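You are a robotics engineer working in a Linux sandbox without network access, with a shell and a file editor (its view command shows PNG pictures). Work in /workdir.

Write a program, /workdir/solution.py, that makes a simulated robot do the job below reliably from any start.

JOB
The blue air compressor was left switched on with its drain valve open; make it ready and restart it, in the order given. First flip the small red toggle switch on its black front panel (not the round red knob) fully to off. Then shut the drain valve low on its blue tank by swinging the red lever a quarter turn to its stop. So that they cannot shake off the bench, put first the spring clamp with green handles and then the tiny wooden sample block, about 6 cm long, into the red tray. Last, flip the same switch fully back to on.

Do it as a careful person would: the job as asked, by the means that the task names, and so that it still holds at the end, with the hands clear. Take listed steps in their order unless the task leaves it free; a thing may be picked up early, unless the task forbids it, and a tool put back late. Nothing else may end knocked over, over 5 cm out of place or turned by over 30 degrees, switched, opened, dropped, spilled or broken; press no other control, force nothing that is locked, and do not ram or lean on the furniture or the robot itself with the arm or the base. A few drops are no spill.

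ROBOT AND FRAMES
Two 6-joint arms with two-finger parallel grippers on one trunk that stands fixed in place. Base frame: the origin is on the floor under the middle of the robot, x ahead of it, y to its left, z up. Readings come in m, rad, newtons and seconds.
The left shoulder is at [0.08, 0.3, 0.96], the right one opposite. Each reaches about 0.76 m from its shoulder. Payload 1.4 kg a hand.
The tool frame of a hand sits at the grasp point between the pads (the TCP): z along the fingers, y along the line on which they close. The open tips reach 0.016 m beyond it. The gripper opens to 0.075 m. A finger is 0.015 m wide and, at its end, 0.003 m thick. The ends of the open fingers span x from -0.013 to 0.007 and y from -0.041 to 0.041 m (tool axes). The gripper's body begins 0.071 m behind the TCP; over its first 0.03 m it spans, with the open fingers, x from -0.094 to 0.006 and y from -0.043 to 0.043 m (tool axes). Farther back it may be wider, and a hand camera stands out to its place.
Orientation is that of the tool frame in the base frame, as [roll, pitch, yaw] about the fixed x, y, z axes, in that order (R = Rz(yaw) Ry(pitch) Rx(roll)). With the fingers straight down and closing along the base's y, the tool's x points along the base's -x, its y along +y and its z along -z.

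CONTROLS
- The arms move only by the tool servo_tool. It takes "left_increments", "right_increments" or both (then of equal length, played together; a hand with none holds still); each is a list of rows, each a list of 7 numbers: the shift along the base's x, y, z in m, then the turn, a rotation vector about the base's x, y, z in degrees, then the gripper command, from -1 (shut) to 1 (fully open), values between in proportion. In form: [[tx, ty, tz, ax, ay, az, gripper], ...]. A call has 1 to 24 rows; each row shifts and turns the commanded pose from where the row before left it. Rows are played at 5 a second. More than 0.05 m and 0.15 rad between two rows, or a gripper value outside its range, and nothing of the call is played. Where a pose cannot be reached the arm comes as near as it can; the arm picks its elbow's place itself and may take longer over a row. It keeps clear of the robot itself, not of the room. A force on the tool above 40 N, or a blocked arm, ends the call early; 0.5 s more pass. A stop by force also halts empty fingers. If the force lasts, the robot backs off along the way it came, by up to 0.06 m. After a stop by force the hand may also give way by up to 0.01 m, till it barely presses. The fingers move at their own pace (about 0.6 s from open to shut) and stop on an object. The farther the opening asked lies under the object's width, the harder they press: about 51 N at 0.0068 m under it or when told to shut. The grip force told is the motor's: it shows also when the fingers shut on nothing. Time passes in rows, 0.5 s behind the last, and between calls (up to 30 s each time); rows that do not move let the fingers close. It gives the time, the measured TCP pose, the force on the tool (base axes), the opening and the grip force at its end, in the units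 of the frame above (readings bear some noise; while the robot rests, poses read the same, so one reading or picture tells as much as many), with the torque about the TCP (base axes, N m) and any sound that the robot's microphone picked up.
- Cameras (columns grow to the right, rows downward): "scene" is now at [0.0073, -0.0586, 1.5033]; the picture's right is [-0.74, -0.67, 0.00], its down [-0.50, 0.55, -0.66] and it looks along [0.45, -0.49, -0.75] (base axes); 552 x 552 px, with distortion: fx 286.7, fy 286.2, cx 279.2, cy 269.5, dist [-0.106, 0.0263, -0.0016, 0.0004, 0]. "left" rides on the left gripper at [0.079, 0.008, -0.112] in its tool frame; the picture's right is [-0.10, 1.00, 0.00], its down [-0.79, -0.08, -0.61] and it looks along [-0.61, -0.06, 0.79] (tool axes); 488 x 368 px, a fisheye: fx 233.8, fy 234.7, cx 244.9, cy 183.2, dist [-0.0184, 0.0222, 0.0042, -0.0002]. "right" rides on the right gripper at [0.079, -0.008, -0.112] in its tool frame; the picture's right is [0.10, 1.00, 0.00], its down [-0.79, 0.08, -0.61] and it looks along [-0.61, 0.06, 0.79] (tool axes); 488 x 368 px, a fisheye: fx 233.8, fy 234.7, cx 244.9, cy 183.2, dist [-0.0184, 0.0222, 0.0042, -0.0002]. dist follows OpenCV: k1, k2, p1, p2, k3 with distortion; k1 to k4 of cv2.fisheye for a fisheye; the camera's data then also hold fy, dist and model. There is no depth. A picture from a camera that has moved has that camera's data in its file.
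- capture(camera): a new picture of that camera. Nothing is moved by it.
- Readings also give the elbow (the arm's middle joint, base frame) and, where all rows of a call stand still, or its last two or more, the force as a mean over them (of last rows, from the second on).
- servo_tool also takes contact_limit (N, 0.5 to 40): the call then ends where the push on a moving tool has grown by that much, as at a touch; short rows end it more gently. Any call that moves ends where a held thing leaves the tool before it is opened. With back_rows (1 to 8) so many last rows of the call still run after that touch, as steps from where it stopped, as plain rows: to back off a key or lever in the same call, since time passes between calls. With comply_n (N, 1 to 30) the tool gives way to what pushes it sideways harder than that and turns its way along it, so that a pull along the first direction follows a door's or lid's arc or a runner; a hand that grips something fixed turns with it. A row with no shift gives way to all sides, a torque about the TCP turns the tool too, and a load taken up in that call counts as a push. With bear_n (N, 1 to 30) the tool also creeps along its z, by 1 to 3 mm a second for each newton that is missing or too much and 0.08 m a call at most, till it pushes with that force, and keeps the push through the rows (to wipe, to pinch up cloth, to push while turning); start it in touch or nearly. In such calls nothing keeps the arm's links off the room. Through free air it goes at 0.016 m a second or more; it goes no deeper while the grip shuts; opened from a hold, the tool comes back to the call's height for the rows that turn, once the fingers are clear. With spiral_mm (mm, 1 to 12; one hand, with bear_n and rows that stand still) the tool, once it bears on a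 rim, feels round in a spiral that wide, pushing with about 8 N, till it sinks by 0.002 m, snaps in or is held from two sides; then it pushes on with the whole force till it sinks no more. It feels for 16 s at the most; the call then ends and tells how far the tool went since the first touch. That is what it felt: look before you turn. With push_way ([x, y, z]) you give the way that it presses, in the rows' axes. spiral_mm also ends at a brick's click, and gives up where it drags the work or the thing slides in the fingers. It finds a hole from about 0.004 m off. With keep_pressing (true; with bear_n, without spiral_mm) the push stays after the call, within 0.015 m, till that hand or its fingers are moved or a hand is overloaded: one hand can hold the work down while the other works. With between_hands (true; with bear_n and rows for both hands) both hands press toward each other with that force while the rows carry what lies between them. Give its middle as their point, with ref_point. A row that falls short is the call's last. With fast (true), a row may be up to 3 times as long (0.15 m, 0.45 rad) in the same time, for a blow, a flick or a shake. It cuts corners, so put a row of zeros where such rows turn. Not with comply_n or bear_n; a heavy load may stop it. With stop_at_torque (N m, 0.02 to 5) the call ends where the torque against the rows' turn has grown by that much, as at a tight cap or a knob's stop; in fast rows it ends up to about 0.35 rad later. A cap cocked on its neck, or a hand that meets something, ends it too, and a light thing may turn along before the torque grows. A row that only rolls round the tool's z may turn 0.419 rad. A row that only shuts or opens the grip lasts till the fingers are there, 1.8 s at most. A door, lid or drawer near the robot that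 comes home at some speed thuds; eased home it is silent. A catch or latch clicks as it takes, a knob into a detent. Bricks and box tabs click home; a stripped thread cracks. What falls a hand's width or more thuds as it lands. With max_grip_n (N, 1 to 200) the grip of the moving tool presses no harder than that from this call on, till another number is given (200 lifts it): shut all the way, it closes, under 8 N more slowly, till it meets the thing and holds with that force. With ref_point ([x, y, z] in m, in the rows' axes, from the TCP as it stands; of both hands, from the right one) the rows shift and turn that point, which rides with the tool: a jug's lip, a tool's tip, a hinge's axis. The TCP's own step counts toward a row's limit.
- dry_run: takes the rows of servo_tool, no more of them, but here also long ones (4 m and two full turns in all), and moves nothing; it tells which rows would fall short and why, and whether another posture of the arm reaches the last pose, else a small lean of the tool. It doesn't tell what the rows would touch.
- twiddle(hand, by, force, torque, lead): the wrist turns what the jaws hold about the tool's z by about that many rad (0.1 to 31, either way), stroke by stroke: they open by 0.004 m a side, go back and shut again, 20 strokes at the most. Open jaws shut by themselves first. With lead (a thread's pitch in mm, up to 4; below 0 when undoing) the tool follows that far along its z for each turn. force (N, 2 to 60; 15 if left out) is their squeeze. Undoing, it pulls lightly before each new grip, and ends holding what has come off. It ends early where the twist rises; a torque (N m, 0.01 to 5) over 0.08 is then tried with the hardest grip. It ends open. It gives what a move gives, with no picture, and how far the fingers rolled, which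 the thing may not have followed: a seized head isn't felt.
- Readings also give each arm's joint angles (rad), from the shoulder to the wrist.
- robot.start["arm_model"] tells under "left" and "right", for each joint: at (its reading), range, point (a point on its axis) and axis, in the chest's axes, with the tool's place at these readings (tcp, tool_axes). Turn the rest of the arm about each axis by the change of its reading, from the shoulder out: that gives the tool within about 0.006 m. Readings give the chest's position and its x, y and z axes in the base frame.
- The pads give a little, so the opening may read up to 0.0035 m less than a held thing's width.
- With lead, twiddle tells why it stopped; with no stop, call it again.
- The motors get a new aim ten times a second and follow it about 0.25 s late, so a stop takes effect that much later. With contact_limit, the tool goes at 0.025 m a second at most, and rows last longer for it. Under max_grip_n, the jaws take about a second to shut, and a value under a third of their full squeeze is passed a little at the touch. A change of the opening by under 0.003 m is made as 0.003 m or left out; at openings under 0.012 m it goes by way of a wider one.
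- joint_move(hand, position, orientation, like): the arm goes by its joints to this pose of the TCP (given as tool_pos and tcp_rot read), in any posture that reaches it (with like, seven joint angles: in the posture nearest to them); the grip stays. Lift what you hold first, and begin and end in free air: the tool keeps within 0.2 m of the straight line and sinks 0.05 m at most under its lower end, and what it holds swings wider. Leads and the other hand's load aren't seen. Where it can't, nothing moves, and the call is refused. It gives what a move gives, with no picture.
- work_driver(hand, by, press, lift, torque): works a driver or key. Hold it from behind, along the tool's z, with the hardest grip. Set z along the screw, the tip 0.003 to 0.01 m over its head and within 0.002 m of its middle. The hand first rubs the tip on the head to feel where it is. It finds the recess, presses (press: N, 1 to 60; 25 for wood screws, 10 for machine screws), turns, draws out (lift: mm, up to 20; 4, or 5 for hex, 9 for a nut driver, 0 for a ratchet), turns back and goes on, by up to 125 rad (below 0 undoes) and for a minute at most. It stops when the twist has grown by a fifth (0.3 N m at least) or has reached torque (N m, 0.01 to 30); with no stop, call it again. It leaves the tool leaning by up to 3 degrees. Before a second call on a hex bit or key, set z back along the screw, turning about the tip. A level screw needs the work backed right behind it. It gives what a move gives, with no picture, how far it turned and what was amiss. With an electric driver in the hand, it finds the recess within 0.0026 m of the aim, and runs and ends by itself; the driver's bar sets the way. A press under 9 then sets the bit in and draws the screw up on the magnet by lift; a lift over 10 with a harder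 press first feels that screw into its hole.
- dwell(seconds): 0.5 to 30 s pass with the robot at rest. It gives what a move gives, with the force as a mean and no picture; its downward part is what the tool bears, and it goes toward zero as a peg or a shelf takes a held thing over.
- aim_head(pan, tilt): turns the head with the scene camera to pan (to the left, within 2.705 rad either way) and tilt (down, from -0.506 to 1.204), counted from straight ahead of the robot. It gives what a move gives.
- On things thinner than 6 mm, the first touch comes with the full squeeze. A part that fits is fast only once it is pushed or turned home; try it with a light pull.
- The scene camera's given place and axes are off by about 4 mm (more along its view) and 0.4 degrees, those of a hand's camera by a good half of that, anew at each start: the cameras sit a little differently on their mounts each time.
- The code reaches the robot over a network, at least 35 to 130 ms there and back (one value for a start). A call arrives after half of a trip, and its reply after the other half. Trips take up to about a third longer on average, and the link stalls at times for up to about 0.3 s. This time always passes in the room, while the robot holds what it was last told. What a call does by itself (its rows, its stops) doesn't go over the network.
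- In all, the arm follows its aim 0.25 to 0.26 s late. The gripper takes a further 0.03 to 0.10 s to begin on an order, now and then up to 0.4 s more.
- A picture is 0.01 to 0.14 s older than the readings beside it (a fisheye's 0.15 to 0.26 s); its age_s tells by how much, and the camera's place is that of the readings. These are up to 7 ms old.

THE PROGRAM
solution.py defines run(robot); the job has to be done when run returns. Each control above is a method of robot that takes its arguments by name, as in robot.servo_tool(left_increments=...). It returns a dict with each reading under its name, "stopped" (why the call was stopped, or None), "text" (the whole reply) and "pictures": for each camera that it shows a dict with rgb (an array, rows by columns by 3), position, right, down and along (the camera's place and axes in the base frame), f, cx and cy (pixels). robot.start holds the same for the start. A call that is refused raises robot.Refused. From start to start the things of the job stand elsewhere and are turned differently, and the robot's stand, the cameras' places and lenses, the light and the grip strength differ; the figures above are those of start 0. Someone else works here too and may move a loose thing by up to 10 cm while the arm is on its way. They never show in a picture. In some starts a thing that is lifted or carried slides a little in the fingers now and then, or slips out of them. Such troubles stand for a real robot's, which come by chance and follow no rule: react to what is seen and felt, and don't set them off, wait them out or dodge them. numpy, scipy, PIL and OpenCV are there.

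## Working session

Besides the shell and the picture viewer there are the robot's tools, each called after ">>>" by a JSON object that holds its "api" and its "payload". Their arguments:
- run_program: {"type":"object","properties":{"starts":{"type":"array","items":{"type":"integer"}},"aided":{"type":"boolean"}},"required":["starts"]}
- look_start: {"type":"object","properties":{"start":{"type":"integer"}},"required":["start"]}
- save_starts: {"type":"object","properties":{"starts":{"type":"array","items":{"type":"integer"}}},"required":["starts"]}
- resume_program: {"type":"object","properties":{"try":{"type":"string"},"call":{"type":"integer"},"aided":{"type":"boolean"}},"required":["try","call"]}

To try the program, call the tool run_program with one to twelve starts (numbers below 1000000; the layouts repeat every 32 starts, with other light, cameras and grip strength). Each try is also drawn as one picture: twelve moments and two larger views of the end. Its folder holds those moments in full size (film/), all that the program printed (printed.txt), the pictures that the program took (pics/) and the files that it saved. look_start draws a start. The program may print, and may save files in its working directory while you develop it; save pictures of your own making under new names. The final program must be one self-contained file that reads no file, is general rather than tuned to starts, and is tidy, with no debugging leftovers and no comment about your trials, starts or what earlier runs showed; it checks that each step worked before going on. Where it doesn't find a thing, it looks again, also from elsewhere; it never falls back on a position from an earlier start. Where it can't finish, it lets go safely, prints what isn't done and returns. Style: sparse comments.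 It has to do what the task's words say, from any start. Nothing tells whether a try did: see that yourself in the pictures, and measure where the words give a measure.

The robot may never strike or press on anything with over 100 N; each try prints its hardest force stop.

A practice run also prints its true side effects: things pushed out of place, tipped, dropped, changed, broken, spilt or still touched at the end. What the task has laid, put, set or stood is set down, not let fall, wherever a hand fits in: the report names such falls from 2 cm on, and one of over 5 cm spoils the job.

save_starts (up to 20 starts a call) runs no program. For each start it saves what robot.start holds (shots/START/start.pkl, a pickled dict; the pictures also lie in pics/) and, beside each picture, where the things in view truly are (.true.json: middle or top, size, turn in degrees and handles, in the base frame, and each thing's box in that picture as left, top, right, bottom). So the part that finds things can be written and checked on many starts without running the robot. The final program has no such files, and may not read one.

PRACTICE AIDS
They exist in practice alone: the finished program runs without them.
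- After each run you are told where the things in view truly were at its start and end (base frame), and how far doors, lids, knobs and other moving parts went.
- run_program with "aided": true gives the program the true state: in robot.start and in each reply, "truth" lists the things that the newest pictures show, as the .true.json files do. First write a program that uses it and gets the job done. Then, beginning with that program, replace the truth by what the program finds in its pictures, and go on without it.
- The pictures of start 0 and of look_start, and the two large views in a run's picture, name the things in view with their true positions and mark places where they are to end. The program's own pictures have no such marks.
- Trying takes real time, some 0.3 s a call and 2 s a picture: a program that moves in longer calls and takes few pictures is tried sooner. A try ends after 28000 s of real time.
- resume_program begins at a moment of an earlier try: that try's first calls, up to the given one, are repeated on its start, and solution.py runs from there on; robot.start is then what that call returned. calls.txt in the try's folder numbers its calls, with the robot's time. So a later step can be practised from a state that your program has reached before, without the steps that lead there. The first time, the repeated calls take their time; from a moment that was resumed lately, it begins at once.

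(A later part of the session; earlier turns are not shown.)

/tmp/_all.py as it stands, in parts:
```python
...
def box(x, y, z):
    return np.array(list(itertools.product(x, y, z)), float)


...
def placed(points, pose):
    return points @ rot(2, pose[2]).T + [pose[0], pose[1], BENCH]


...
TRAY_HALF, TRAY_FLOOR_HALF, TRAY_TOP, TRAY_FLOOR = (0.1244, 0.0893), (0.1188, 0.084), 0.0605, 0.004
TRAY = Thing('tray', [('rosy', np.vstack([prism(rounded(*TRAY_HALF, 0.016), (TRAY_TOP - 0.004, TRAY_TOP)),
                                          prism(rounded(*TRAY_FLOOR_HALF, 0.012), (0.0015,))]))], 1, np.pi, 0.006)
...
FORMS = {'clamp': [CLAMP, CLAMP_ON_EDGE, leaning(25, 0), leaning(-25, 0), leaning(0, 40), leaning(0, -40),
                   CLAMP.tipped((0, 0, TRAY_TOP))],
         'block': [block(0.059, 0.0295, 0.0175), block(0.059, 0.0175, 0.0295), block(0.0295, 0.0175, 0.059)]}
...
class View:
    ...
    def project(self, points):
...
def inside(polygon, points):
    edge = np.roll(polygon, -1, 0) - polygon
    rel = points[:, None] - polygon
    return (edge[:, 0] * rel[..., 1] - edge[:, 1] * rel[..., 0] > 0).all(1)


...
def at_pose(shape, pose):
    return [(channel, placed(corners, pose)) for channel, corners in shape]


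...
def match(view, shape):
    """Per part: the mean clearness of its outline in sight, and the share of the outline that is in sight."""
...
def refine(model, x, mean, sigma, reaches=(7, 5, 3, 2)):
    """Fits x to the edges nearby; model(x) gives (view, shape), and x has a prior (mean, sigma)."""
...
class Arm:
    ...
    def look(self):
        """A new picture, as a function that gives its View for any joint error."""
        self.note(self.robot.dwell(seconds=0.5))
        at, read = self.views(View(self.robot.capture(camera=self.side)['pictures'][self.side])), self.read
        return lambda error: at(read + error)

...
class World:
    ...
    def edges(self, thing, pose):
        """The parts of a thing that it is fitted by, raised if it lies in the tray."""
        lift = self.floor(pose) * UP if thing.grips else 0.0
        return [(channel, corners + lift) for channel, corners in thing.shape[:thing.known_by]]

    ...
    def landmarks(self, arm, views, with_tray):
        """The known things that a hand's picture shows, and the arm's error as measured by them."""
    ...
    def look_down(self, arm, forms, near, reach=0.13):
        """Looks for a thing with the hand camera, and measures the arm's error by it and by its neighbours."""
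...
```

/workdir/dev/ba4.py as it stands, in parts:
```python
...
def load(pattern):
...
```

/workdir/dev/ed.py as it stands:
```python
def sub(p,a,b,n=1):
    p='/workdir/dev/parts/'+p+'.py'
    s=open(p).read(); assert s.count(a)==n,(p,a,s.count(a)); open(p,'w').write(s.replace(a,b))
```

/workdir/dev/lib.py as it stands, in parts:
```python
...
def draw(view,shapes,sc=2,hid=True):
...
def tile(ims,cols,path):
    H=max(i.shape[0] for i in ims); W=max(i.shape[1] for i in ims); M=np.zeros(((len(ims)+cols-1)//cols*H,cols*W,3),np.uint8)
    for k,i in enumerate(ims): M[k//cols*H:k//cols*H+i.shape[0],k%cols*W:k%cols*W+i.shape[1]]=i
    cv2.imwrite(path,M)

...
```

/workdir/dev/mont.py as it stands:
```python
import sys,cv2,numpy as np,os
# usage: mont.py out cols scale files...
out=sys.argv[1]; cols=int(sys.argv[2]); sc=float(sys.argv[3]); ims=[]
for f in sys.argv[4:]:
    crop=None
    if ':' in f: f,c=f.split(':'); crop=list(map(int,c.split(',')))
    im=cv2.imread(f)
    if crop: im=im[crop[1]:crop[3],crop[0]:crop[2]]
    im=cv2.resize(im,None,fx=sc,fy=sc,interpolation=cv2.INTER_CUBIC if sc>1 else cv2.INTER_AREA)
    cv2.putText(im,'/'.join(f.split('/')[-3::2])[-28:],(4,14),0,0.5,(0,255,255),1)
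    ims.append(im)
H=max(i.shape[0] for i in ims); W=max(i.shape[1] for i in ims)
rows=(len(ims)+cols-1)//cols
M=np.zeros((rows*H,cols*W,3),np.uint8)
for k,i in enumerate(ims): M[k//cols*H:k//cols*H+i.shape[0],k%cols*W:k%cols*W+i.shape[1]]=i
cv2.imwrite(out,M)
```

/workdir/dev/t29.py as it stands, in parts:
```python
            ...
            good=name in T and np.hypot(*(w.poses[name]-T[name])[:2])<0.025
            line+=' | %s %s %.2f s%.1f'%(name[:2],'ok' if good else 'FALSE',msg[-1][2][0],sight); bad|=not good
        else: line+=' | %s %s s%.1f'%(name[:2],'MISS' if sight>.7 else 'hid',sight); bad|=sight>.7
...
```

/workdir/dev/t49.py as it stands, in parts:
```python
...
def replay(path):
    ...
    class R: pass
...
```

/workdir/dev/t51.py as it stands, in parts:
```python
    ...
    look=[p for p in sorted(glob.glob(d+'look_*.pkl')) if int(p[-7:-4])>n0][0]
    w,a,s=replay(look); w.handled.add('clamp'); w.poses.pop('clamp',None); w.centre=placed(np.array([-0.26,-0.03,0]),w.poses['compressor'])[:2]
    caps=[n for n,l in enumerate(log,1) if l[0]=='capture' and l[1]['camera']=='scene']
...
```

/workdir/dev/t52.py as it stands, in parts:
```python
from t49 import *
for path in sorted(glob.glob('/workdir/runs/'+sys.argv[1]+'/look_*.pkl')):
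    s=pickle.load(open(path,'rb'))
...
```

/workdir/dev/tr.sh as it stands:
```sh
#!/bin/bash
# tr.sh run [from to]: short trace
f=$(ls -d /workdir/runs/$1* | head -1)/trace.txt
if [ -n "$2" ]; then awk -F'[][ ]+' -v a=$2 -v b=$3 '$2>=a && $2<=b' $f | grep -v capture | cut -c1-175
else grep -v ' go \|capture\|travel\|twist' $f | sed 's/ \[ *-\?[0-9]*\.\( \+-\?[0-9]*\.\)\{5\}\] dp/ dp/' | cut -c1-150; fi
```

```bash
cd /workdir; dev/tr.sh 023_start38 | awk '/carry clamp/{f=1} f' | head -50
```

```text
[ 81 120.0] carry clamp left cost 4.29 pick 1.88 lay 2.42 (best 2.36) lean -24 tilt 0 width 0.009  
[ 84 140.8] look clamp left 1.07 []  marks 6 dp [-4. -0.  7.] change [ 7. -3. -1.] off 1 -4 -1
[ 87 144.3] look clamp left 1.04 []  marks 6 dp [-2. -0.  3.] change [-0.  1. -0.] off 1 -3 -1
[ 92 150.2] gripped clamp 0.0099 [0. 0. 0.] [ 0.8 -0.5  0.6]
[ 93 152.2] lifted clamp 0.0099
[ 93 152.2] berth [0.015 0.007 3.142] 2.42
[ 96 160.0] look tray left 1.12 []  marks 0 dp [-1. -2. -0.] change [ 1.  3. -1.] off -4 -2 -2
[ 96 160.0] berth [ 0.03  -0.001  3.403] 2.37
[101 171.9] down 0.0099 [ 0. -1.  0.] [ 1.2 -0.6  1.5]
[106 177.3] look clamp left 0.72 []  marks 6 dp [-4. -5. -0.] change [-7. -0.  0.] off -3 -2 -1
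[110 193.6] spot tray [1. 0. 0. 0.] off -5 -5 -1
[110 193.6] spot clamp [0. 0. 0. 0.] 
[110 193.6] spot block [1. 1. 1. 0.] off -5 -4 0
[110 193.6] carry block right cost 2.36 pick 2.03 lay 0.33 (best 0.00) lean 0 tilt 0 width 0.059  
[114 232.2] look block right 1.13 []  marks 6 dp [ -3. -13.  -3.] change [ 1.  0. -0.] off -4 -4 0
[117 236.2] look block right 1.14 []  marks 6 dp [  4. -12.  -1.] change [ 9. -1.  3.] off 5 -4 3
[117 236.2] lookout right 0.74 [ 0.92 -0.03  1.63  0.85 -0.05 -1.98]
[120 243.2] look block right 1.15 []  marks 0 dp [  1. -11. -11.] change [ 1. -1. -0.] off 6 -5 2
[120 243.2] lookout right 0.72 [ 0.91 -0.03  1.62  0.85 -0.05 -1.99]
[123 248.6] look block right 1.14 []  marks 6 dp [ -2. -11.  -9.] change [-10.   1.  -2.] off -3 -4 0
[123 248.6] carry block right cost 2.32 pick 2.18 lay 0.14 (best 0.00) lean 0 tilt 0 width 0.059  
[126 254.2] look block right 1.13 []  marks 6 dp [ -3. -12.  -3.] change [-0.  0. -0.] off -4 -3 -0
[129 258.1] look block right 1.14 []  marks 6 dp [  3. -12.  -1.] change [ 8. -0.  3.] off 4 -4 3
[129 258.1] lookout right 0.74 [ 0.92 -0.03  1.63  0.85 -0.05 -1.98]
[132 264.9] look block right 1.13 []  marks 0 dp [  2. -11. -10.] change [ 1. -1. -0.] off 6 -4 2
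[132 264.9] lookout right 0.72 [ 0.91 -0.03  1.62  0.85 -0.05 -1.98]
[135 269.9] look block right 1.14 []  marks 6 dp [ -1. -11.  -9.] change [-9.  1. -2.] off -3 -4 0
[135 269.9] carry block right cost 2.32 pick 2.19 lay 0.13 (best 0.00) lean 0 tilt 0 width 0.059  
[138 275.4] look block right 1.13 []  marks 6 dp [ -3. -12.  -4.] change [-0.  0. -1.] off -4 -3 -0
[141 279.4] look block right 1.15 []  marks 6 dp [  3. -12.  -1.] change [ 8. -1.  2.] off 5 -4 2
[141 279.4] lookout right 0.74 [ 0.92  0.09  1.35  1.35 -0.03 -2.  ]
[144 286.3] look block right 1.15 []  marks 6 dp [  0. -14.  -3.] change [-8. -0. -1.] off -3 -4 0
[144 286.3] carry block right cost 2.38 pick 2.24 lay 0.14 (best 0.00) lean 0 tilt 0 width 0.059  
[147 291.4] look block right 1.14 []  marks 6 dp [ -4. -12.  -3.] change [-1.  0. -0.] off -4 -4 -0
[150 295.4] look block right 1.15 []  marks 6 dp [  3. -12.  -1.] change [ 8. -1.  2.] off 4 -4 2
[150 295.4] lookout right 0.74 [ 0.98  0.19  1.31  1.14  0.16 -1.64]
[153 302.2] look block right 1.14 []  marks 6 dp [ -1. -13.  -5.] change [-7.  0. -1.] off -3 -4 1
[153 302.2] carry block right cost 2.35 pick 2.22 lay 0.13 (best 0.00) lean 0 tilt 0 width 0.059  
[156 307.3] look block right 1.14 []  marks 6 dp [ -3. -12.  -3.] change [-0.  1. -1.] off -4 -4 0
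[159 311.3] look block right 1.15 []  marks 6 dp [  3. -12.  -1.] change [ 8. -0.  2.] off 4 -4 2
[159 311.3] lookout right 0.74 [ 0.92 -0.03  1.63  0.85 -0.05 -1.98]
[162 318.0] look block right 1.15 []  marks 0 dp [  2. -11. -10.] change [ 1. -1.  0.] off 6 -5 2
[162 318.0] lookout right 0.72 [ 0.91 -0.03  1.62  0.85 -0.05 -1.98]
[165 323.0] look block right 1.15 []  marks 6 dp [ -1. -11.  -9.] change [-9.  1. -2.] off -3 -4 0
[165 323.0] carry block right cost 2.34 pick 2.21 lay 0.13 (best 0.00) lean 0 tilt 0 width 0.059  
[168 328.5] look block right 1.15 []  marks 6 dp [ -3. -12.  -3.] change [-0.  0. -0.] off -4 -3 0
[171 332.4] look block right 1.15 []  marks 6 dp [  4. -12.  -1.] change [ 8. -1.  2.] off 4 -4 2
[179 347.2] spot tray [1.   0.66 0.   0.  ] off -5 -5 -0
[179 347.2] spot clamp [0. 0. 0. 0.] 
[179 347.2] spot block [1. 1. 1. 1.] off -5 -4 3
```

```bash
cd /workdir; dev/tr.sh 023_start37 66 98; python - <<'E'
import pickle,numpy as np
np.set_printoptions(precision=3,suppress=True,linewidth=170)
log=pickle.load(open('/workdir/runs/023_start37/log.pkl','rb'))
for n in range(70,85):
    name,kw,r=log[n-1]
    if name=='capture': continue
    print(n,name,len(kw.get('left_increments',[])),r['left_tool_pos'],r['left_joint angles'],r['stopped'])
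    t=r['text']; i=t.find('short'); 
    if 'short' in t or 'reach' in t: print('    ',t[:700])
print(log[75][2]['text'][:1500])
E
```

```text
[ 66  96.7]   go l 0 [-0.8 -1.6  0.1] 0.5 deg moved [-3. -1.  4. -2. 10.  2.] lag [ -6.  14.   7. -17.  -1.   1.]
[ 67  98.2]   go l 0 [-0.8 -2.  -0.3] 0.4 deg moved [  -7.  107. -177.   68.   -7.   -4.] lag [ -4.  15.  -9.   7. -10.  -5.]
[ 68  99.2]   go l 0 [ 0.3 -0.1 -0.3] 0.4 deg moved [ -0.  -0.   0.  -0. -15.  -1.] lag [ -2.  16. -10. -12.  -0.  -4.]
[ 69 100.8] pinched 0.0151 force [-4.6  0.7  0.5]
[ 70 101.8]   twist 0.043 width 0.015 lag [ -7. -17. -17.  27. -13.  43.] [ 0.1 -0.1  0.6]
[ 71 102.8]   twist 0.047 width 0.0151 lag [ -9. -16. -15.  22. -16.  47.] [-2.9  2.2  0.2]
[ 72 103.8]   twist 0.110 width 0.0156 lag [-14. -13. -16.  20. -29. 110.] [-5.3  2.8 -0.4]
[ 73 104.7]   twist 0.147 width 0.0168 lag [-17. -11. -23.  34. -31. 146.] [-6.3  3.3 -0.2]
[ 76 109.0]   go l 0 [-1.6 -0.7 -3.1] 0.5 deg moved [  -1. -179.  274.  -87.   -2.   -1.] lag [ -3. -16.  -0. -11.  -7.  99.]
[ 76 109.0] BLOCKED
[ 78 111.1]   go l 0 [-0.4  0.5 -1.8] 5.4 deg moved [  45.    3.  100. -236.  123. -101.] lag [ 4. -6. -2. -5.  3. 88.]
[ 80 112.2] panel left [-2.  7.  8. 13. 11. 72.] dp [ -4.  -4. -13.] angles [-25.7  -3.2] true -24.0 -0.0 [0.7 1.  1.  0.8 1.  0.8 0.5] [1.  0.9]
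[ 80 112.2]  travel left 4 cost 0.82 margin 0.000
[ 82 119.7]   go l 0 [-4.8 -0.5  5.2] 1.2 deg moved [ 1116. -1259.   262.   995.  -126.  1795.] lag [-12.  -3.  -6.   6. -14. 100.]
[ 82 119.7] BLOCKED
[ 89 126.8] spot tray [1. 0. 0. 0.] off 2 4 -0
[ 89 126.8] spot clamp [0.98 0.9  0.   0.  ] off 5 2 -2
[ 89 126.8] spot block [1.   1.   0.53 0.  ] off 4 1 -2
[ 92 137.9] spot tray [1. 0. 0. 0.] off 2 3 -0
[ 92 137.9] spot block [1. 1. 0. 0.] off 4 1 -1
[ 92 137.9] spot clamp [0.97 0.9  0.   0.  ] off 5 2 -2
[ 92 137.9] carry clamp left cost 4.80 pick 1.88 lay 2.92 (best 2.92) lean -24 tilt 0 width 0.009  
[ 92 137.9]  travel left 2 cost 0.12 margin 0.052
[ 93 155.9]   go l 0 [ 2.6 -0.5  6.2] 1.0 deg moved [-891. -176.  334.  479.  320. 1042.] lag [-10. -15.  17.  12.   8. 100.]
[ 93 155.9] BLOCKED
[ 94 156.7] carry clamp left cost 4.63 pick 1.70 lay 2.92 (best 2.92) lean -24 tilt 0 width 0.009  
[ 94 156.7]  travel left 2 cost 0.01 margin 0.059
[ 95 163.2]   go l 0 [1.5 2.2 5.4] 1.3 deg moved [15. -5.  1.  7. 14. 86.] lag [ -9. -16.  17.   6.  -2.  93.]
[ 95 163.2] BLOCKED
[ 96 164.0] carry clamp left cost 4.63 pick 1.71 lay 2.92 (best 2.92) lean -24 tilt 0 width 0.009  
[ 96 164.0]  travel left 2 cost 0.01 margin 0.059
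[ 97 169.9]   go l 0 [1.4 0.2 6.6] 1.2 deg moved [ -8. -13.   2.  -2.   6.  89.] lag [ -9. -10.  16.   0.   5. 103.]
[ 97 169.9] BLOCKED
[ 98 170.7] carry clamp left cost 4.63 pick 1.71 lay 2.92 (best 2.92) lean -24 tilt 0 width 0.009  
[ 98 170.7]  travel left 2 cost 0.01 margin 0.059
70 servo_tool 2 [0.7289, 0.1431, 0.9453] [0.148, 0.937, 0.0, 1.379, -0.499, 1.487, 1.763] None
71 servo_tool 2 [0.7293, 0.1423, 0.9435] [0.155, 0.927, 0.0, 1.36, -0.445, 1.518, 1.672] None
72 servo_tool 2 [0.7295, 0.1418, 0.9436] [0.161, 0.918, 0.0, 1.346, -0.4, 1.543, 1.642] None
73 servo_tool 2 [0.73, 0.141, 0.9429] [0.171, 0.913, 0.0, 1.335, -0.372, 1.58, 1.588] None
74 servo_tool 2 [0.73, 0.1418, 0.9433] [0.169, 0.913, 0.0, 1.34, -0.374, 1.574, 1.651] None
75 servo_tool 1 [0.7303, 0.1432, 0.9431] [0.166, 0.915, 0.0, 1.342, -0.374, 1.571, 1.686] None
     t: 107.6
left_tool_pos: [0.7303, 0.1432, 0.9431]
left_tcp_rot: [-1.885, -0.11, -1.702]
left_ft_force: [-0.4, -0.3, -0.7]
left_mean force: [0.05, -0.13, 0.09]
left_torque: [-0.05, 0.01, 0.0]
left_width: 0.0334
left_gripper_force: 0.0
left_joint angles: [0.166, 0.915, 0.0, 1.342, -0.374, 1.571, 1.686]
left_elbow: [0.286, 0.262, 1.1211]
left hand out of reach, approached as far as the arm can: row 1 (row 1: the arm can't take that pose from this posture; short by 0.0 m and 0.087 rad)
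right_tool_pos: [0.3772, -0.4555, 1.1775]
right_tcp_rot: [3.131, 1.351, 2.667]
right_ft_force: [0.0, 0.3, 0.4]
right_mean force: [0.05, -0.33, -0.28]
right_torque: [-0.02, 0.04, 0.03]
right_width: 0.075
right_gripp
76 servo_tool 4 [0.687, 0.1499, 0.9548] [0.168, 0.737, 0.0, 1.616, -0.461, 1.573, 1.686] None
77 servo_tool 1 [0.6875, 0.1491, 0.9571] [0.169, 0.738, 0.0, 1.616, -0.461, 1.569, 1.778] None
78 servo_tool 3 [0.6789, 0.1605, 0.9714] [0.122, 0.74, 0.0, 1.717, -0.695, 1.443, 1.878] None
79 dwell 0 [0.6789, 0.1604, 0.9718] [0.122, 0.74, 0.0, 1.717, -0.695, 1.445, 1.878] None
81 servo_tool 15 [0.502, 0.3778, 1.1825] [-0.295, -0.241, 0.0, 2.129, -0.323, 1.492, 1.21] None
82 servo_tool 14 [0.2561, 0.5943, 1.1879] [-0.993, -0.52, 0.0, 1.981, 0.298, 1.571, 0.084] None
83 servo_tool 1 [0.2567, 0.5944, 1.1882] [-1.007, -0.52, 0.0, 1.981, 0.298, 1.562, 0.169] None
84 aim_head 0 [0.2566, 0.5944, 1.1882] [-1.007, -0.52, 0.0, 1.981, 0.298, 1.562, 0.169] None
t: 109.0
left_tool_pos: [0.687, 0.1499, 0.9548]
left_tcp_rot: [-1.893, -0.11, -1.7]
left_ft_force: [9.5, -1.6, -0.6]
left_torque: [0.04, 0.12, 0.02]
left_width: 0.0334
left_gripper_force: 0.1
left_joint angles: [0.168, 0.737, 0.0, 1.616, -0.461, 1.573, 1.686]
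left_elbow: [0.2549, 0.2672, 1.1561]
right_tool_pos: [0.3771, -0.4556, 1.1775]
right_tcp_rot: [3.131, 1.351, 2.667]
right_ft_force: [-0.8, -0.2, 0.4]
right_torque: [0.02, 0.03, -0.01]
right_width: 0.075
right_gripper_force: 0.0
right_joint angles: [-0.45, -0.515, 0.0, 1.991, 0.314, 1.585, 0.005]
right_elbow: [-0.039, -0.2521, 1.1901]
left joints allow a turn about the tool's z of: [3.665, -0.349]
chest position: [-0.0, -0.0, 0.96]
chest axes: [[1.0, 0.0, 0.0], [0.0, 1.0, 0.0], [0.0, 0.0, 1.0]]
head pan, tilt: [0.377, 0.869]
```

```bash
cd /workdir/runs/023_start38; python ../../dev/mont.py /tmp/m1.png 3 1.0 fit_110_block.jpg fit_114_block.jpg fit_117_block.jpg fit_120_block.jpg fit_123_block.jpg fit_106_clamp.jpg
```

```text
(no output)
```

View /tmp/m1.png

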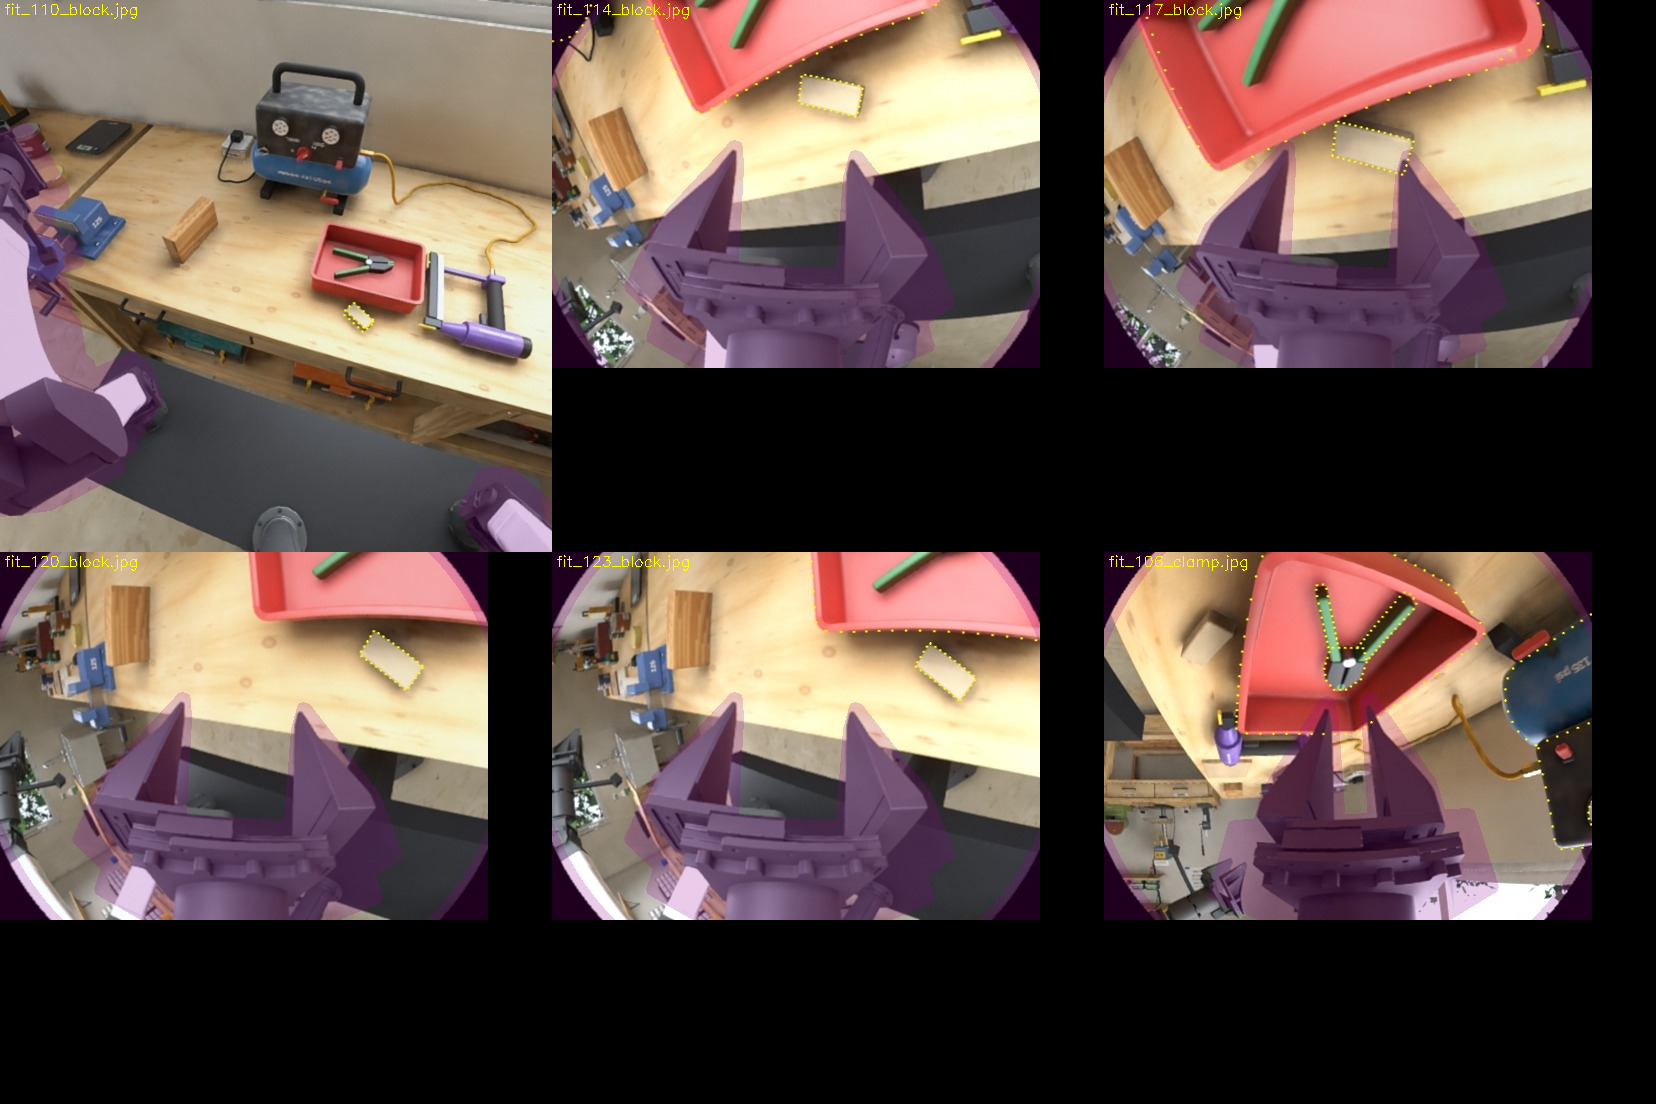

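```bash
cd /workdir; python - <<'E'
import pickle,glob,numpy as np,collections
keys=collections.Counter()
for f in sorted(glob.glob('/workdir/runs/0[12]*/log.pkl')):
    try: log=pickle.load(open(f,'rb'))
    except Exception: continue
    for n,(name,kw,r) in enumerate(log,1):
        for k,v in r.items():
            if ' ' in k and not any(s in k for s in ('joint angles','mean force','chest','head pan','allow a turn','stops so far')):
                keys[k[:60]]+=1
                if 'reach' in k or 'short' in str(v): print(f[14:-8],n,k,'|',str(v)[:150])
print(keys)
log=pickle.load(open('/workdir/runs/023_start37/log.pkl','rb'))
for n in (71,72,73,74,75):
    print(n,np.round(log[n-1][1]['left_increments'],4).tolist(), log[n-1][2]['left_tcp_rot'], log[n-1][2]['left_torque'],log[n-1][2]['t'])
E
```

```text
016_start20 181 left hand out of reach, approached as far as the arm can | row 1 (row 1: the arm can't take that pose from this posture; short by 0.0 m and 0.052 rad)
017_start24 15 right hand out of reach, approached as far as the arm can | row 1 (row 1: joint 4 at its end (1 is at the shoulder); short by 0.012 m and 0.0 rad)
017_start24 17 right hand out of reach, approached as far as the arm can | row 1 (row 1: joint 4 at its end (1 is at the shoulder); short by 0.008 m and 0.0 rad)
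023_start37 75 left hand out of reach, approached as far as the arm can | row 1 (row 1: the arm can't take that pose from this posture; short by 0.0 m and 0.087 rad)
Counter({'stopped in row 2 (left hand)': 6, 'stopped in row 6 (right hand)': 5, 'stopped in row 6 (left hand)': 4, 'stopped in row 7 (left hand)': 3, 'stopped in row 5 (left hand)': 3, 'stopped in row 2 (right hand)': 2, 'left hand out of reach, approached as far as the arm can': 2, 'right hand out of reach, approached as far as the arm can': 2, 'stopped in row 4 (left hand)': 1, 'stopped in row 7 (right hand)': 1, 'stopped in row 1 (right hand)': 1})
71 [[-0.0001, -0.001, -0.0016, 2.8828, 0.0933, 0.0055, -1.0], [-0.0002, -0.0009, -0.0016, 2.8963, 0.1226, -0.0302, -1.0]] [-1.843, -0.112, -1.749] [-0.67, -0.63, 0.13] 102.8
72 [[-0.0001, -0.0009, -0.0017, 2.8835, 0.0918, -0.0035, -1.0], [-0.0002, -0.0008, -0.0016, 2.8966, 0.1229, -0.0354, -1.0]] [-1.866, -0.077, -1.738] [-1.32, -0.62, 0.04] 103.8
73 [[-0.0001, -0.0008, -0.0018, 2.8844, 0.0896, -0.0124, -1.0], [-0.0002, -0.0007, -0.0017, 2.8966, 0.1221, -0.0404, -1.0]] [-1.876, -0.014, -1.728] [-1.6, -0.59, 0.26] 104.7
74 [[0.0004, 0.0029, -0.0018, -4.2151, 0.6429, 0.8919, -1.0], [0.0003, 0.0031, -0.0017, -4.2105, 0.6717, 0.8922, -1.0]] [-1.881, -0.075, -1.712] [-0.71, -0.12, 0.17] 105.7
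75 [[0.0, 0.0, 0.0, 0.0, 0.0, 0.0, -0.1013]] [-1.885, -0.11, -1.702] [-0.05, 0.01, 0.0] 107.6
```

```bash
cd /workdir/dev; cat > t50.py <<'E'
from t49 import *
w,a,s=replay('/workdir/runs/023_start38/look_117.pkl')
views=a.look(); near=s['near']; marks,error=w.landmarks(a,views,True)
print(a.error*1000,error*1000,len(marks), w.poses['tray'], s['true']['tray'])
thing=w.forms['block']; ims=[draw(views(a.error),[at_pose(thing.shape,near)+marks],2),draw(views(error),[at_pose(thing.shape,near)+marks],2)]
v=views(error)
ims.append(cv2.resize(cv2.cvtColor(np.clip(v.maps['rosy']*70,0,255).astype(np.uint8),cv2.COLOR_GRAY2BGR),None,fx=2,fy=2))
guess, doubt = np.r_[a.error, near], np.r_[a.DOUBT, (0.006, 0.006, 0.06)]
x = refine(lambda x: (views(x[:6]), at_pose(w.edges(thing, near), x[6:9]) + marks), guess, guess, doubt, (10,7,5,3,2))
print(x[:6]*1000,x[6:]-near, match(views(x[:6]),marks), match(v,marks)); ims.append(draw(views(x[:6]),[at_pose(w.edges(thing,near),x[6:9])+marks],2))
tile([i[:420] for i in ims],2,'/tmp/m1.png')
E
python t50.py
```

```text
[-5.934 -4.192  0.623 47.177 24.942 14.139] [ -7.142  11.699   9.638  10.965  37.86  -58.814] 6 [ 0.503 -0.05   1.561] [ 0.508 -0.045  1.571]
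[-8.841 -5.68  -3.246 48.277 25.2   20.707] [ 0.     0.    -0.009] (array([0.451, 0.   , 0.   , 0.   , 0.   , 0.   ]), array([0.458, 0.   , 0.   , 0.   , 0.   , 0.   ])) (array([0.772, 0.   , 0.   , 0.   , 0.   , 0.   ]), array([0.442, 0.   , 0.   , 0.   , 0.   , 0.   ]))
```

View /tmp/m1.png

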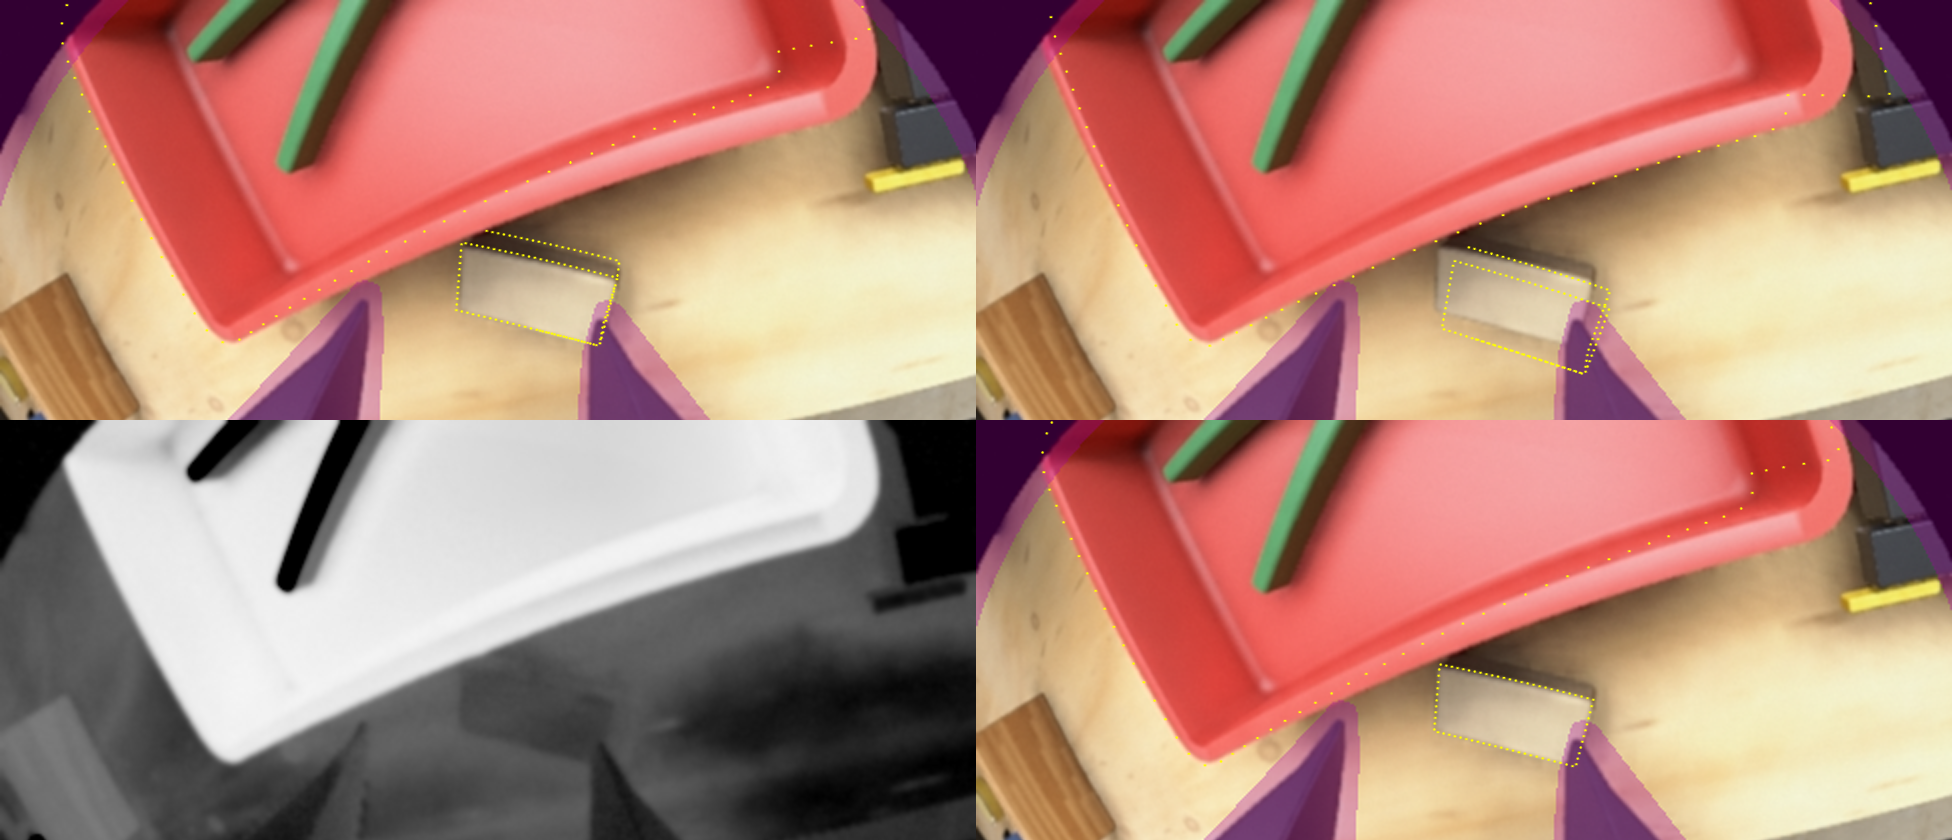

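```bash
cd /workdir/dev; cat > t50.py <<'E'
from t49 import *
w,a,s=replay('/workdir/runs/023_start38/look_117.pkl')
views=a.look(); v=views(a.error); print(v.p, w.poses['tray'])
im=draw(v,[at_pose(TRAY.shape,w.poses['tray'])],2)
for z,half,col in ((TRAY_TOP,TRAY_HALF,(255,0,0)),(0.0015,TRAY_FLOOR_HALF,(0,255,0))):
    c=placed(box((-half[0],half[0]),(-half[1],half[1]),(z,)),w.poses['tray'])[[0,1,3,2,0]]
    P=np.vstack([np.linspace(p,q,40) for p,q in zip(c,c[1:])])
    for u in v.project(P): cv2.circle(im,tuple((u*2).astype(int)),2,col,-1)
cv2.imwrite('/tmp/m1.png',im[:450])
corners=at_pose(TRAY.shape,w.poses['tray'])[0][1]; axis=corners.mean(0)-v.p; axis/=np.linalg.norm(axis); ray=corners-v.p
print(np.sort(ray@axis/np.linalg.norm(ray,axis=1))[:12])
E
python t50.py
```

```text
[ 0.431 -0.114  1.055] [ 0.503 -0.05   1.561]
[0.518 0.524 0.528 0.534 0.535 0.546 0.553 0.562 0.651 0.653 0.66  0.668]
```

View /tmp/m1.png

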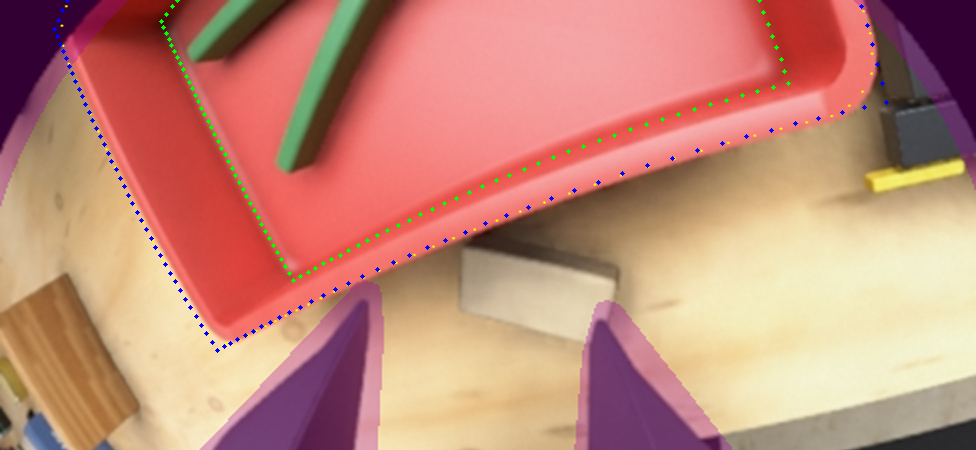

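```bash
cd /workdir/dev; cat > t53.py <<'E'
# replay all looks of runs; summary of block/clamp-vs-tray offsets
from t49 import *
out=[]
for path in sorted(sum((glob.glob('/workdir/runs/'+g+'/look_*.pkl') for g in sys.argv[2:]),[])):
    s=pickle.load(open(path,'rb'))
    if 'camera' not in s or ('start38' in path and int(path[-7:-4])>125): continue
    w,a,s=replay(path); name=s['name']; lines=[]
    lib.trace=lambda *x,**k: lines.append(x)
    ok=w.look_down(a,[TRAY] if name=='tray' else FORMS[name][:1],s['near'],0.03 if s['load'] and name!='tray' else 0.13)
    if ok:
        l=lines[0]; sc=float(l[3]); marks=int(l[6].split()[1]); T=s['true']
        rel=(w.poses[name]-T[name])[:2]-((s['poses']['tray']-T['tray'])[:2] if name!='tray' else (s['poses']['compressor']-T['compressor'])[:2])
        out.append((path[14:],name,sc,marks,np.hypot(*rel)*1000,np.hypot(*(w.poses[name]-s['near'])[:2])*1000,np.sqrt(((a.error/a.DOUBT)**2).mean())))
    else: out.append((path[14:],name,0,0,np.nan,np.nan,np.nan))
pickle.dump(out,open(sys.argv[1],'wb'))
E
(timeout 560 python t53.py /tmp/old1.pkl '023*' &  sleep 3; timeout 560 python t53.py /tmp/old2.pkl '016*' '020_start1*' ; wait)
cat > e1.py <<'E'
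from ed import sub
sub('30_vision', '''class Outline:
    """Points along the silhouettes of a shape's parts, each a mix of two corners."""

    def __init__(self, view, shape, step):
        corners = np.vstack([c for _, c in shape])
        axis = corners.mean(0) - view.p
        axis /= np.linalg.norm(axis)
        across = np.cross(axis, view.R[:, 1])
        across /= -np.linalg.norm(across)
        ray = corners - view.p
        flat = ray @ np.stack([across, np.cross(axis, across)], -1) / np.maximum(ray @ axis, 1e-3)[:, None]
        uv = view.project(corners)
        pieces, fronts, first = [], [], 0
        for part, (channel, own) in enumerate(shape):
            a = first + cv2.convexHull(flat[first:first + len(own)].astype(np.float32), returnPoints=False)[:, 0]
            b, first = np.roll(a, -1), first + len(own)
''', '''def facing(rays, down):
    """Axes (right, down, along) of a pinhole camera that looks into the middle of these rays."""
    along = (rays / np.linalg.norm(rays, axis=1, keepdims=True)).sum(0)
    right = np.cross(down, along)
    axes = np.stack([right, np.cross(along, right), along], -1)
    return axes / np.linalg.norm(axes, axis=0)


def flattened(rays, axes):
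    rays = rays @ axes
    return rays[:, :2] / np.maximum(rays[:, 2:], 1e-3)


class Outline:
    """Points along the silhouettes of a shape's parts, each a mix of two corners."""

    def __init__(self, view, shape, step):
        corners = np.vstack([c for _, c in shape])
        rays, uv = corners - view.p, view.project(corners)
        pieces, fronts, first = [], [], 0
        for part, (channel, own) in enumerate(shape):
            axes = facing(own - view.p, view.R[:, 1])
            a = first + cv2.convexHull(flattened(own - view.p, axes).astype(np.float32), returnPoints=False)[:, 0]
            b, first = np.roll(a, -1), first + len(own)
''')
sub('30_vision', '''            points = corners[a[k]] + t[:, None] * (corners[b[k]] - corners[a[k]]) - view.p
            points = points @ np.stack([across, np.cross(axis, across)], -1) / np.maximum(points @ axis, 1e-3)[:, None]
            points += 0.02 * (points - flat[a].mean(0)) * (1 if channel != 'shade' else -1)
            keep = np.full(n, channel is not None)
            for front in fronts:
                keep &= ~inside(front, points)
            fronts.append(flat[a])
''', '''            points = rays[a[k]] + t[:, None] * (rays[b[k]] - rays[a[k]])
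            points += 0.02 * (points - rays[a].mean(0)) * (1 if channel != 'shade' else -1)
            keep = np.full(n, channel is not None)
            for front, its_axes in fronts:
                keep &= ~inside(front, flattened(points, its_axes))
            fronts.append((flattened(rays[a], axes), axes))
''')
E
python e1.py; ls -la /tmp/old?.pkl
```

```text
-rw-r--r-- 1 agent agent  8229 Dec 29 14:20 /tmp/old1.pkl
-rw-r--r-- 1 agent agent 16627 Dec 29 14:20 /tmp/old2.pkl
```

```bash
cd /workdir/dev; (timeout 560 python t53.py /tmp/new1.pkl '023*' &  sleep 3; timeout 560 python t53.py /tmp/new2.pkl '016*' '020_start1*' ; wait); cat > t54.py <<'E'
import pickle,numpy as np,sys
L=lambda p:pickle.load(open('/tmp/%s1.pkl'%p,'rb'))+pickle.load(open('/tmp/%s2.pkl'%p,'rb'))
o,n=L(sys.argv[1]),L(sys.argv[2])
for name in ('tray','clamp','block'):
    for tag,d in (('old',o),('new',n)):
        a=np.array([x[2:] for x in d if x[1]==name],float)
        print(name,tag,len(a),'missed',(a[:,0]==0).sum(),'score %.3f'%a[:,0].mean(),'marks6 %d'%(a[:,1]==6).sum(),'rel med %.1f p90 %.1f'%tuple(np.nanpercentile(a[:,2],[50,90])),'change p90 %.1f'%np.nanpercentile(a[:,3],90),'err p90 %.2f'%np.nanpercentile(a[:,4],90))
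for x,y in zip(o,n):
    if abs(x[2]-y[2])>0.12 or abs(x[4]-y[4])>4: print(x[0],x[1],np.round(x[2:],2),np.round(y[2:],2))
E
python t54.py old new
```

```text
tray old 45 missed 5 score 0.972 marks6 0 rel med 4.0 p90 8.7 change p90 6.9 err p90 2.34
tray new 45 missed 5 score 0.973 marks6 0 rel med 4.3 p90 8.6 change p90 6.8 err p90 2.35
clamp old 122 missed 11 score 0.917 marks6 58 rel med 4.4 p90 10.1 change p90 8.5 err p90 1.46
clamp new 122 missed 10 score 0.922 marks6 63 rel med 4.4 p90 9.3 change p90 8.0 err p90 1.48
block old 74 missed 6 score 0.999 marks6 56 rel med 1.9 p90 10.2 change p90 7.8 err p90 2.59
block new 74 missed 4 score 1.017 marks6 61 rel med 1.8 p90 7.0 change p90 8.0 err p90 2.58
023_start26/look_130.pkl clamp [ 0.  0. nan nan nan] [0.62 6.   4.4  3.48 2.3 ]
023_start38/look_117.pkl block [1.14 6.   9.82 8.66 1.05] [1.14 6.   2.64 0.8  0.64]
023_start38/look_120.pkl block [ 1.15  0.   11.23  1.57  0.93] [1.13 6.   1.79 8.38 0.6 ]
016_start26/look_115.pkl clamp [ 0.73  0.   15.29 13.18  0.96] [0.66 6.   0.56 7.65 1.29]
016_start29/look_225.pkl block [ 0.  0. nan nan nan] [0.63 6.   0.58 0.24 0.82]
016_start29/look_231.pkl block [ 0.  0. nan nan nan] [0.75 6.   1.07 0.27 1.  ]
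016_start29/look_255.pkl block [1.15 5.   4.46 2.75 0.68] [1.15 6.   0.14 3.52 0.67]
020_start13/look_133.pkl clamp [ 0.74  6.   22.58 16.83  1.43] [0.72 6.   1.74 9.79 0.37]
020_start14/look_110.pkl clamp [ 1.03  6.   10.48  4.58  1.11] [0.98 6.   5.66 7.43 1.18]
020_start17/look_147.pkl block [ 1.15  0.   11.45  2.08  1.79] [1.15 6.   2.48 7.99 2.02]
```

```bash
cd /workdir/dev; cat > t55.py <<'E'
from t49 import *
n=pickle.load(open('/tmp/new1.pkl','rb'))+pickle.load(open('/tmp/new2.pkl','rb'))
ims=[]
for x in n:
    if x[2]<0.7:
        w,a,s=replay('/workdir/runs/'+x[0]); views=a.look(); name=s['name']
        th=TRAY if name=='tray' else FORMS[name][0]
        im=draw(views(a.error),[at_pose(th.shape,s['near'])],1); cv2.putText(im,'%s %s %.2f'%(x[0][:-4],name,x[2]),(5,15),0,0.5,(255,255,0),1)
        ims.append(cv2.resize(im,None,fx=.75,fy=.75,interpolation=cv2.INTER_AREA))
tile(ims,5,'/tmp/m1.png'); print(len(ims))
E
python t55.py
```

```text
27
```

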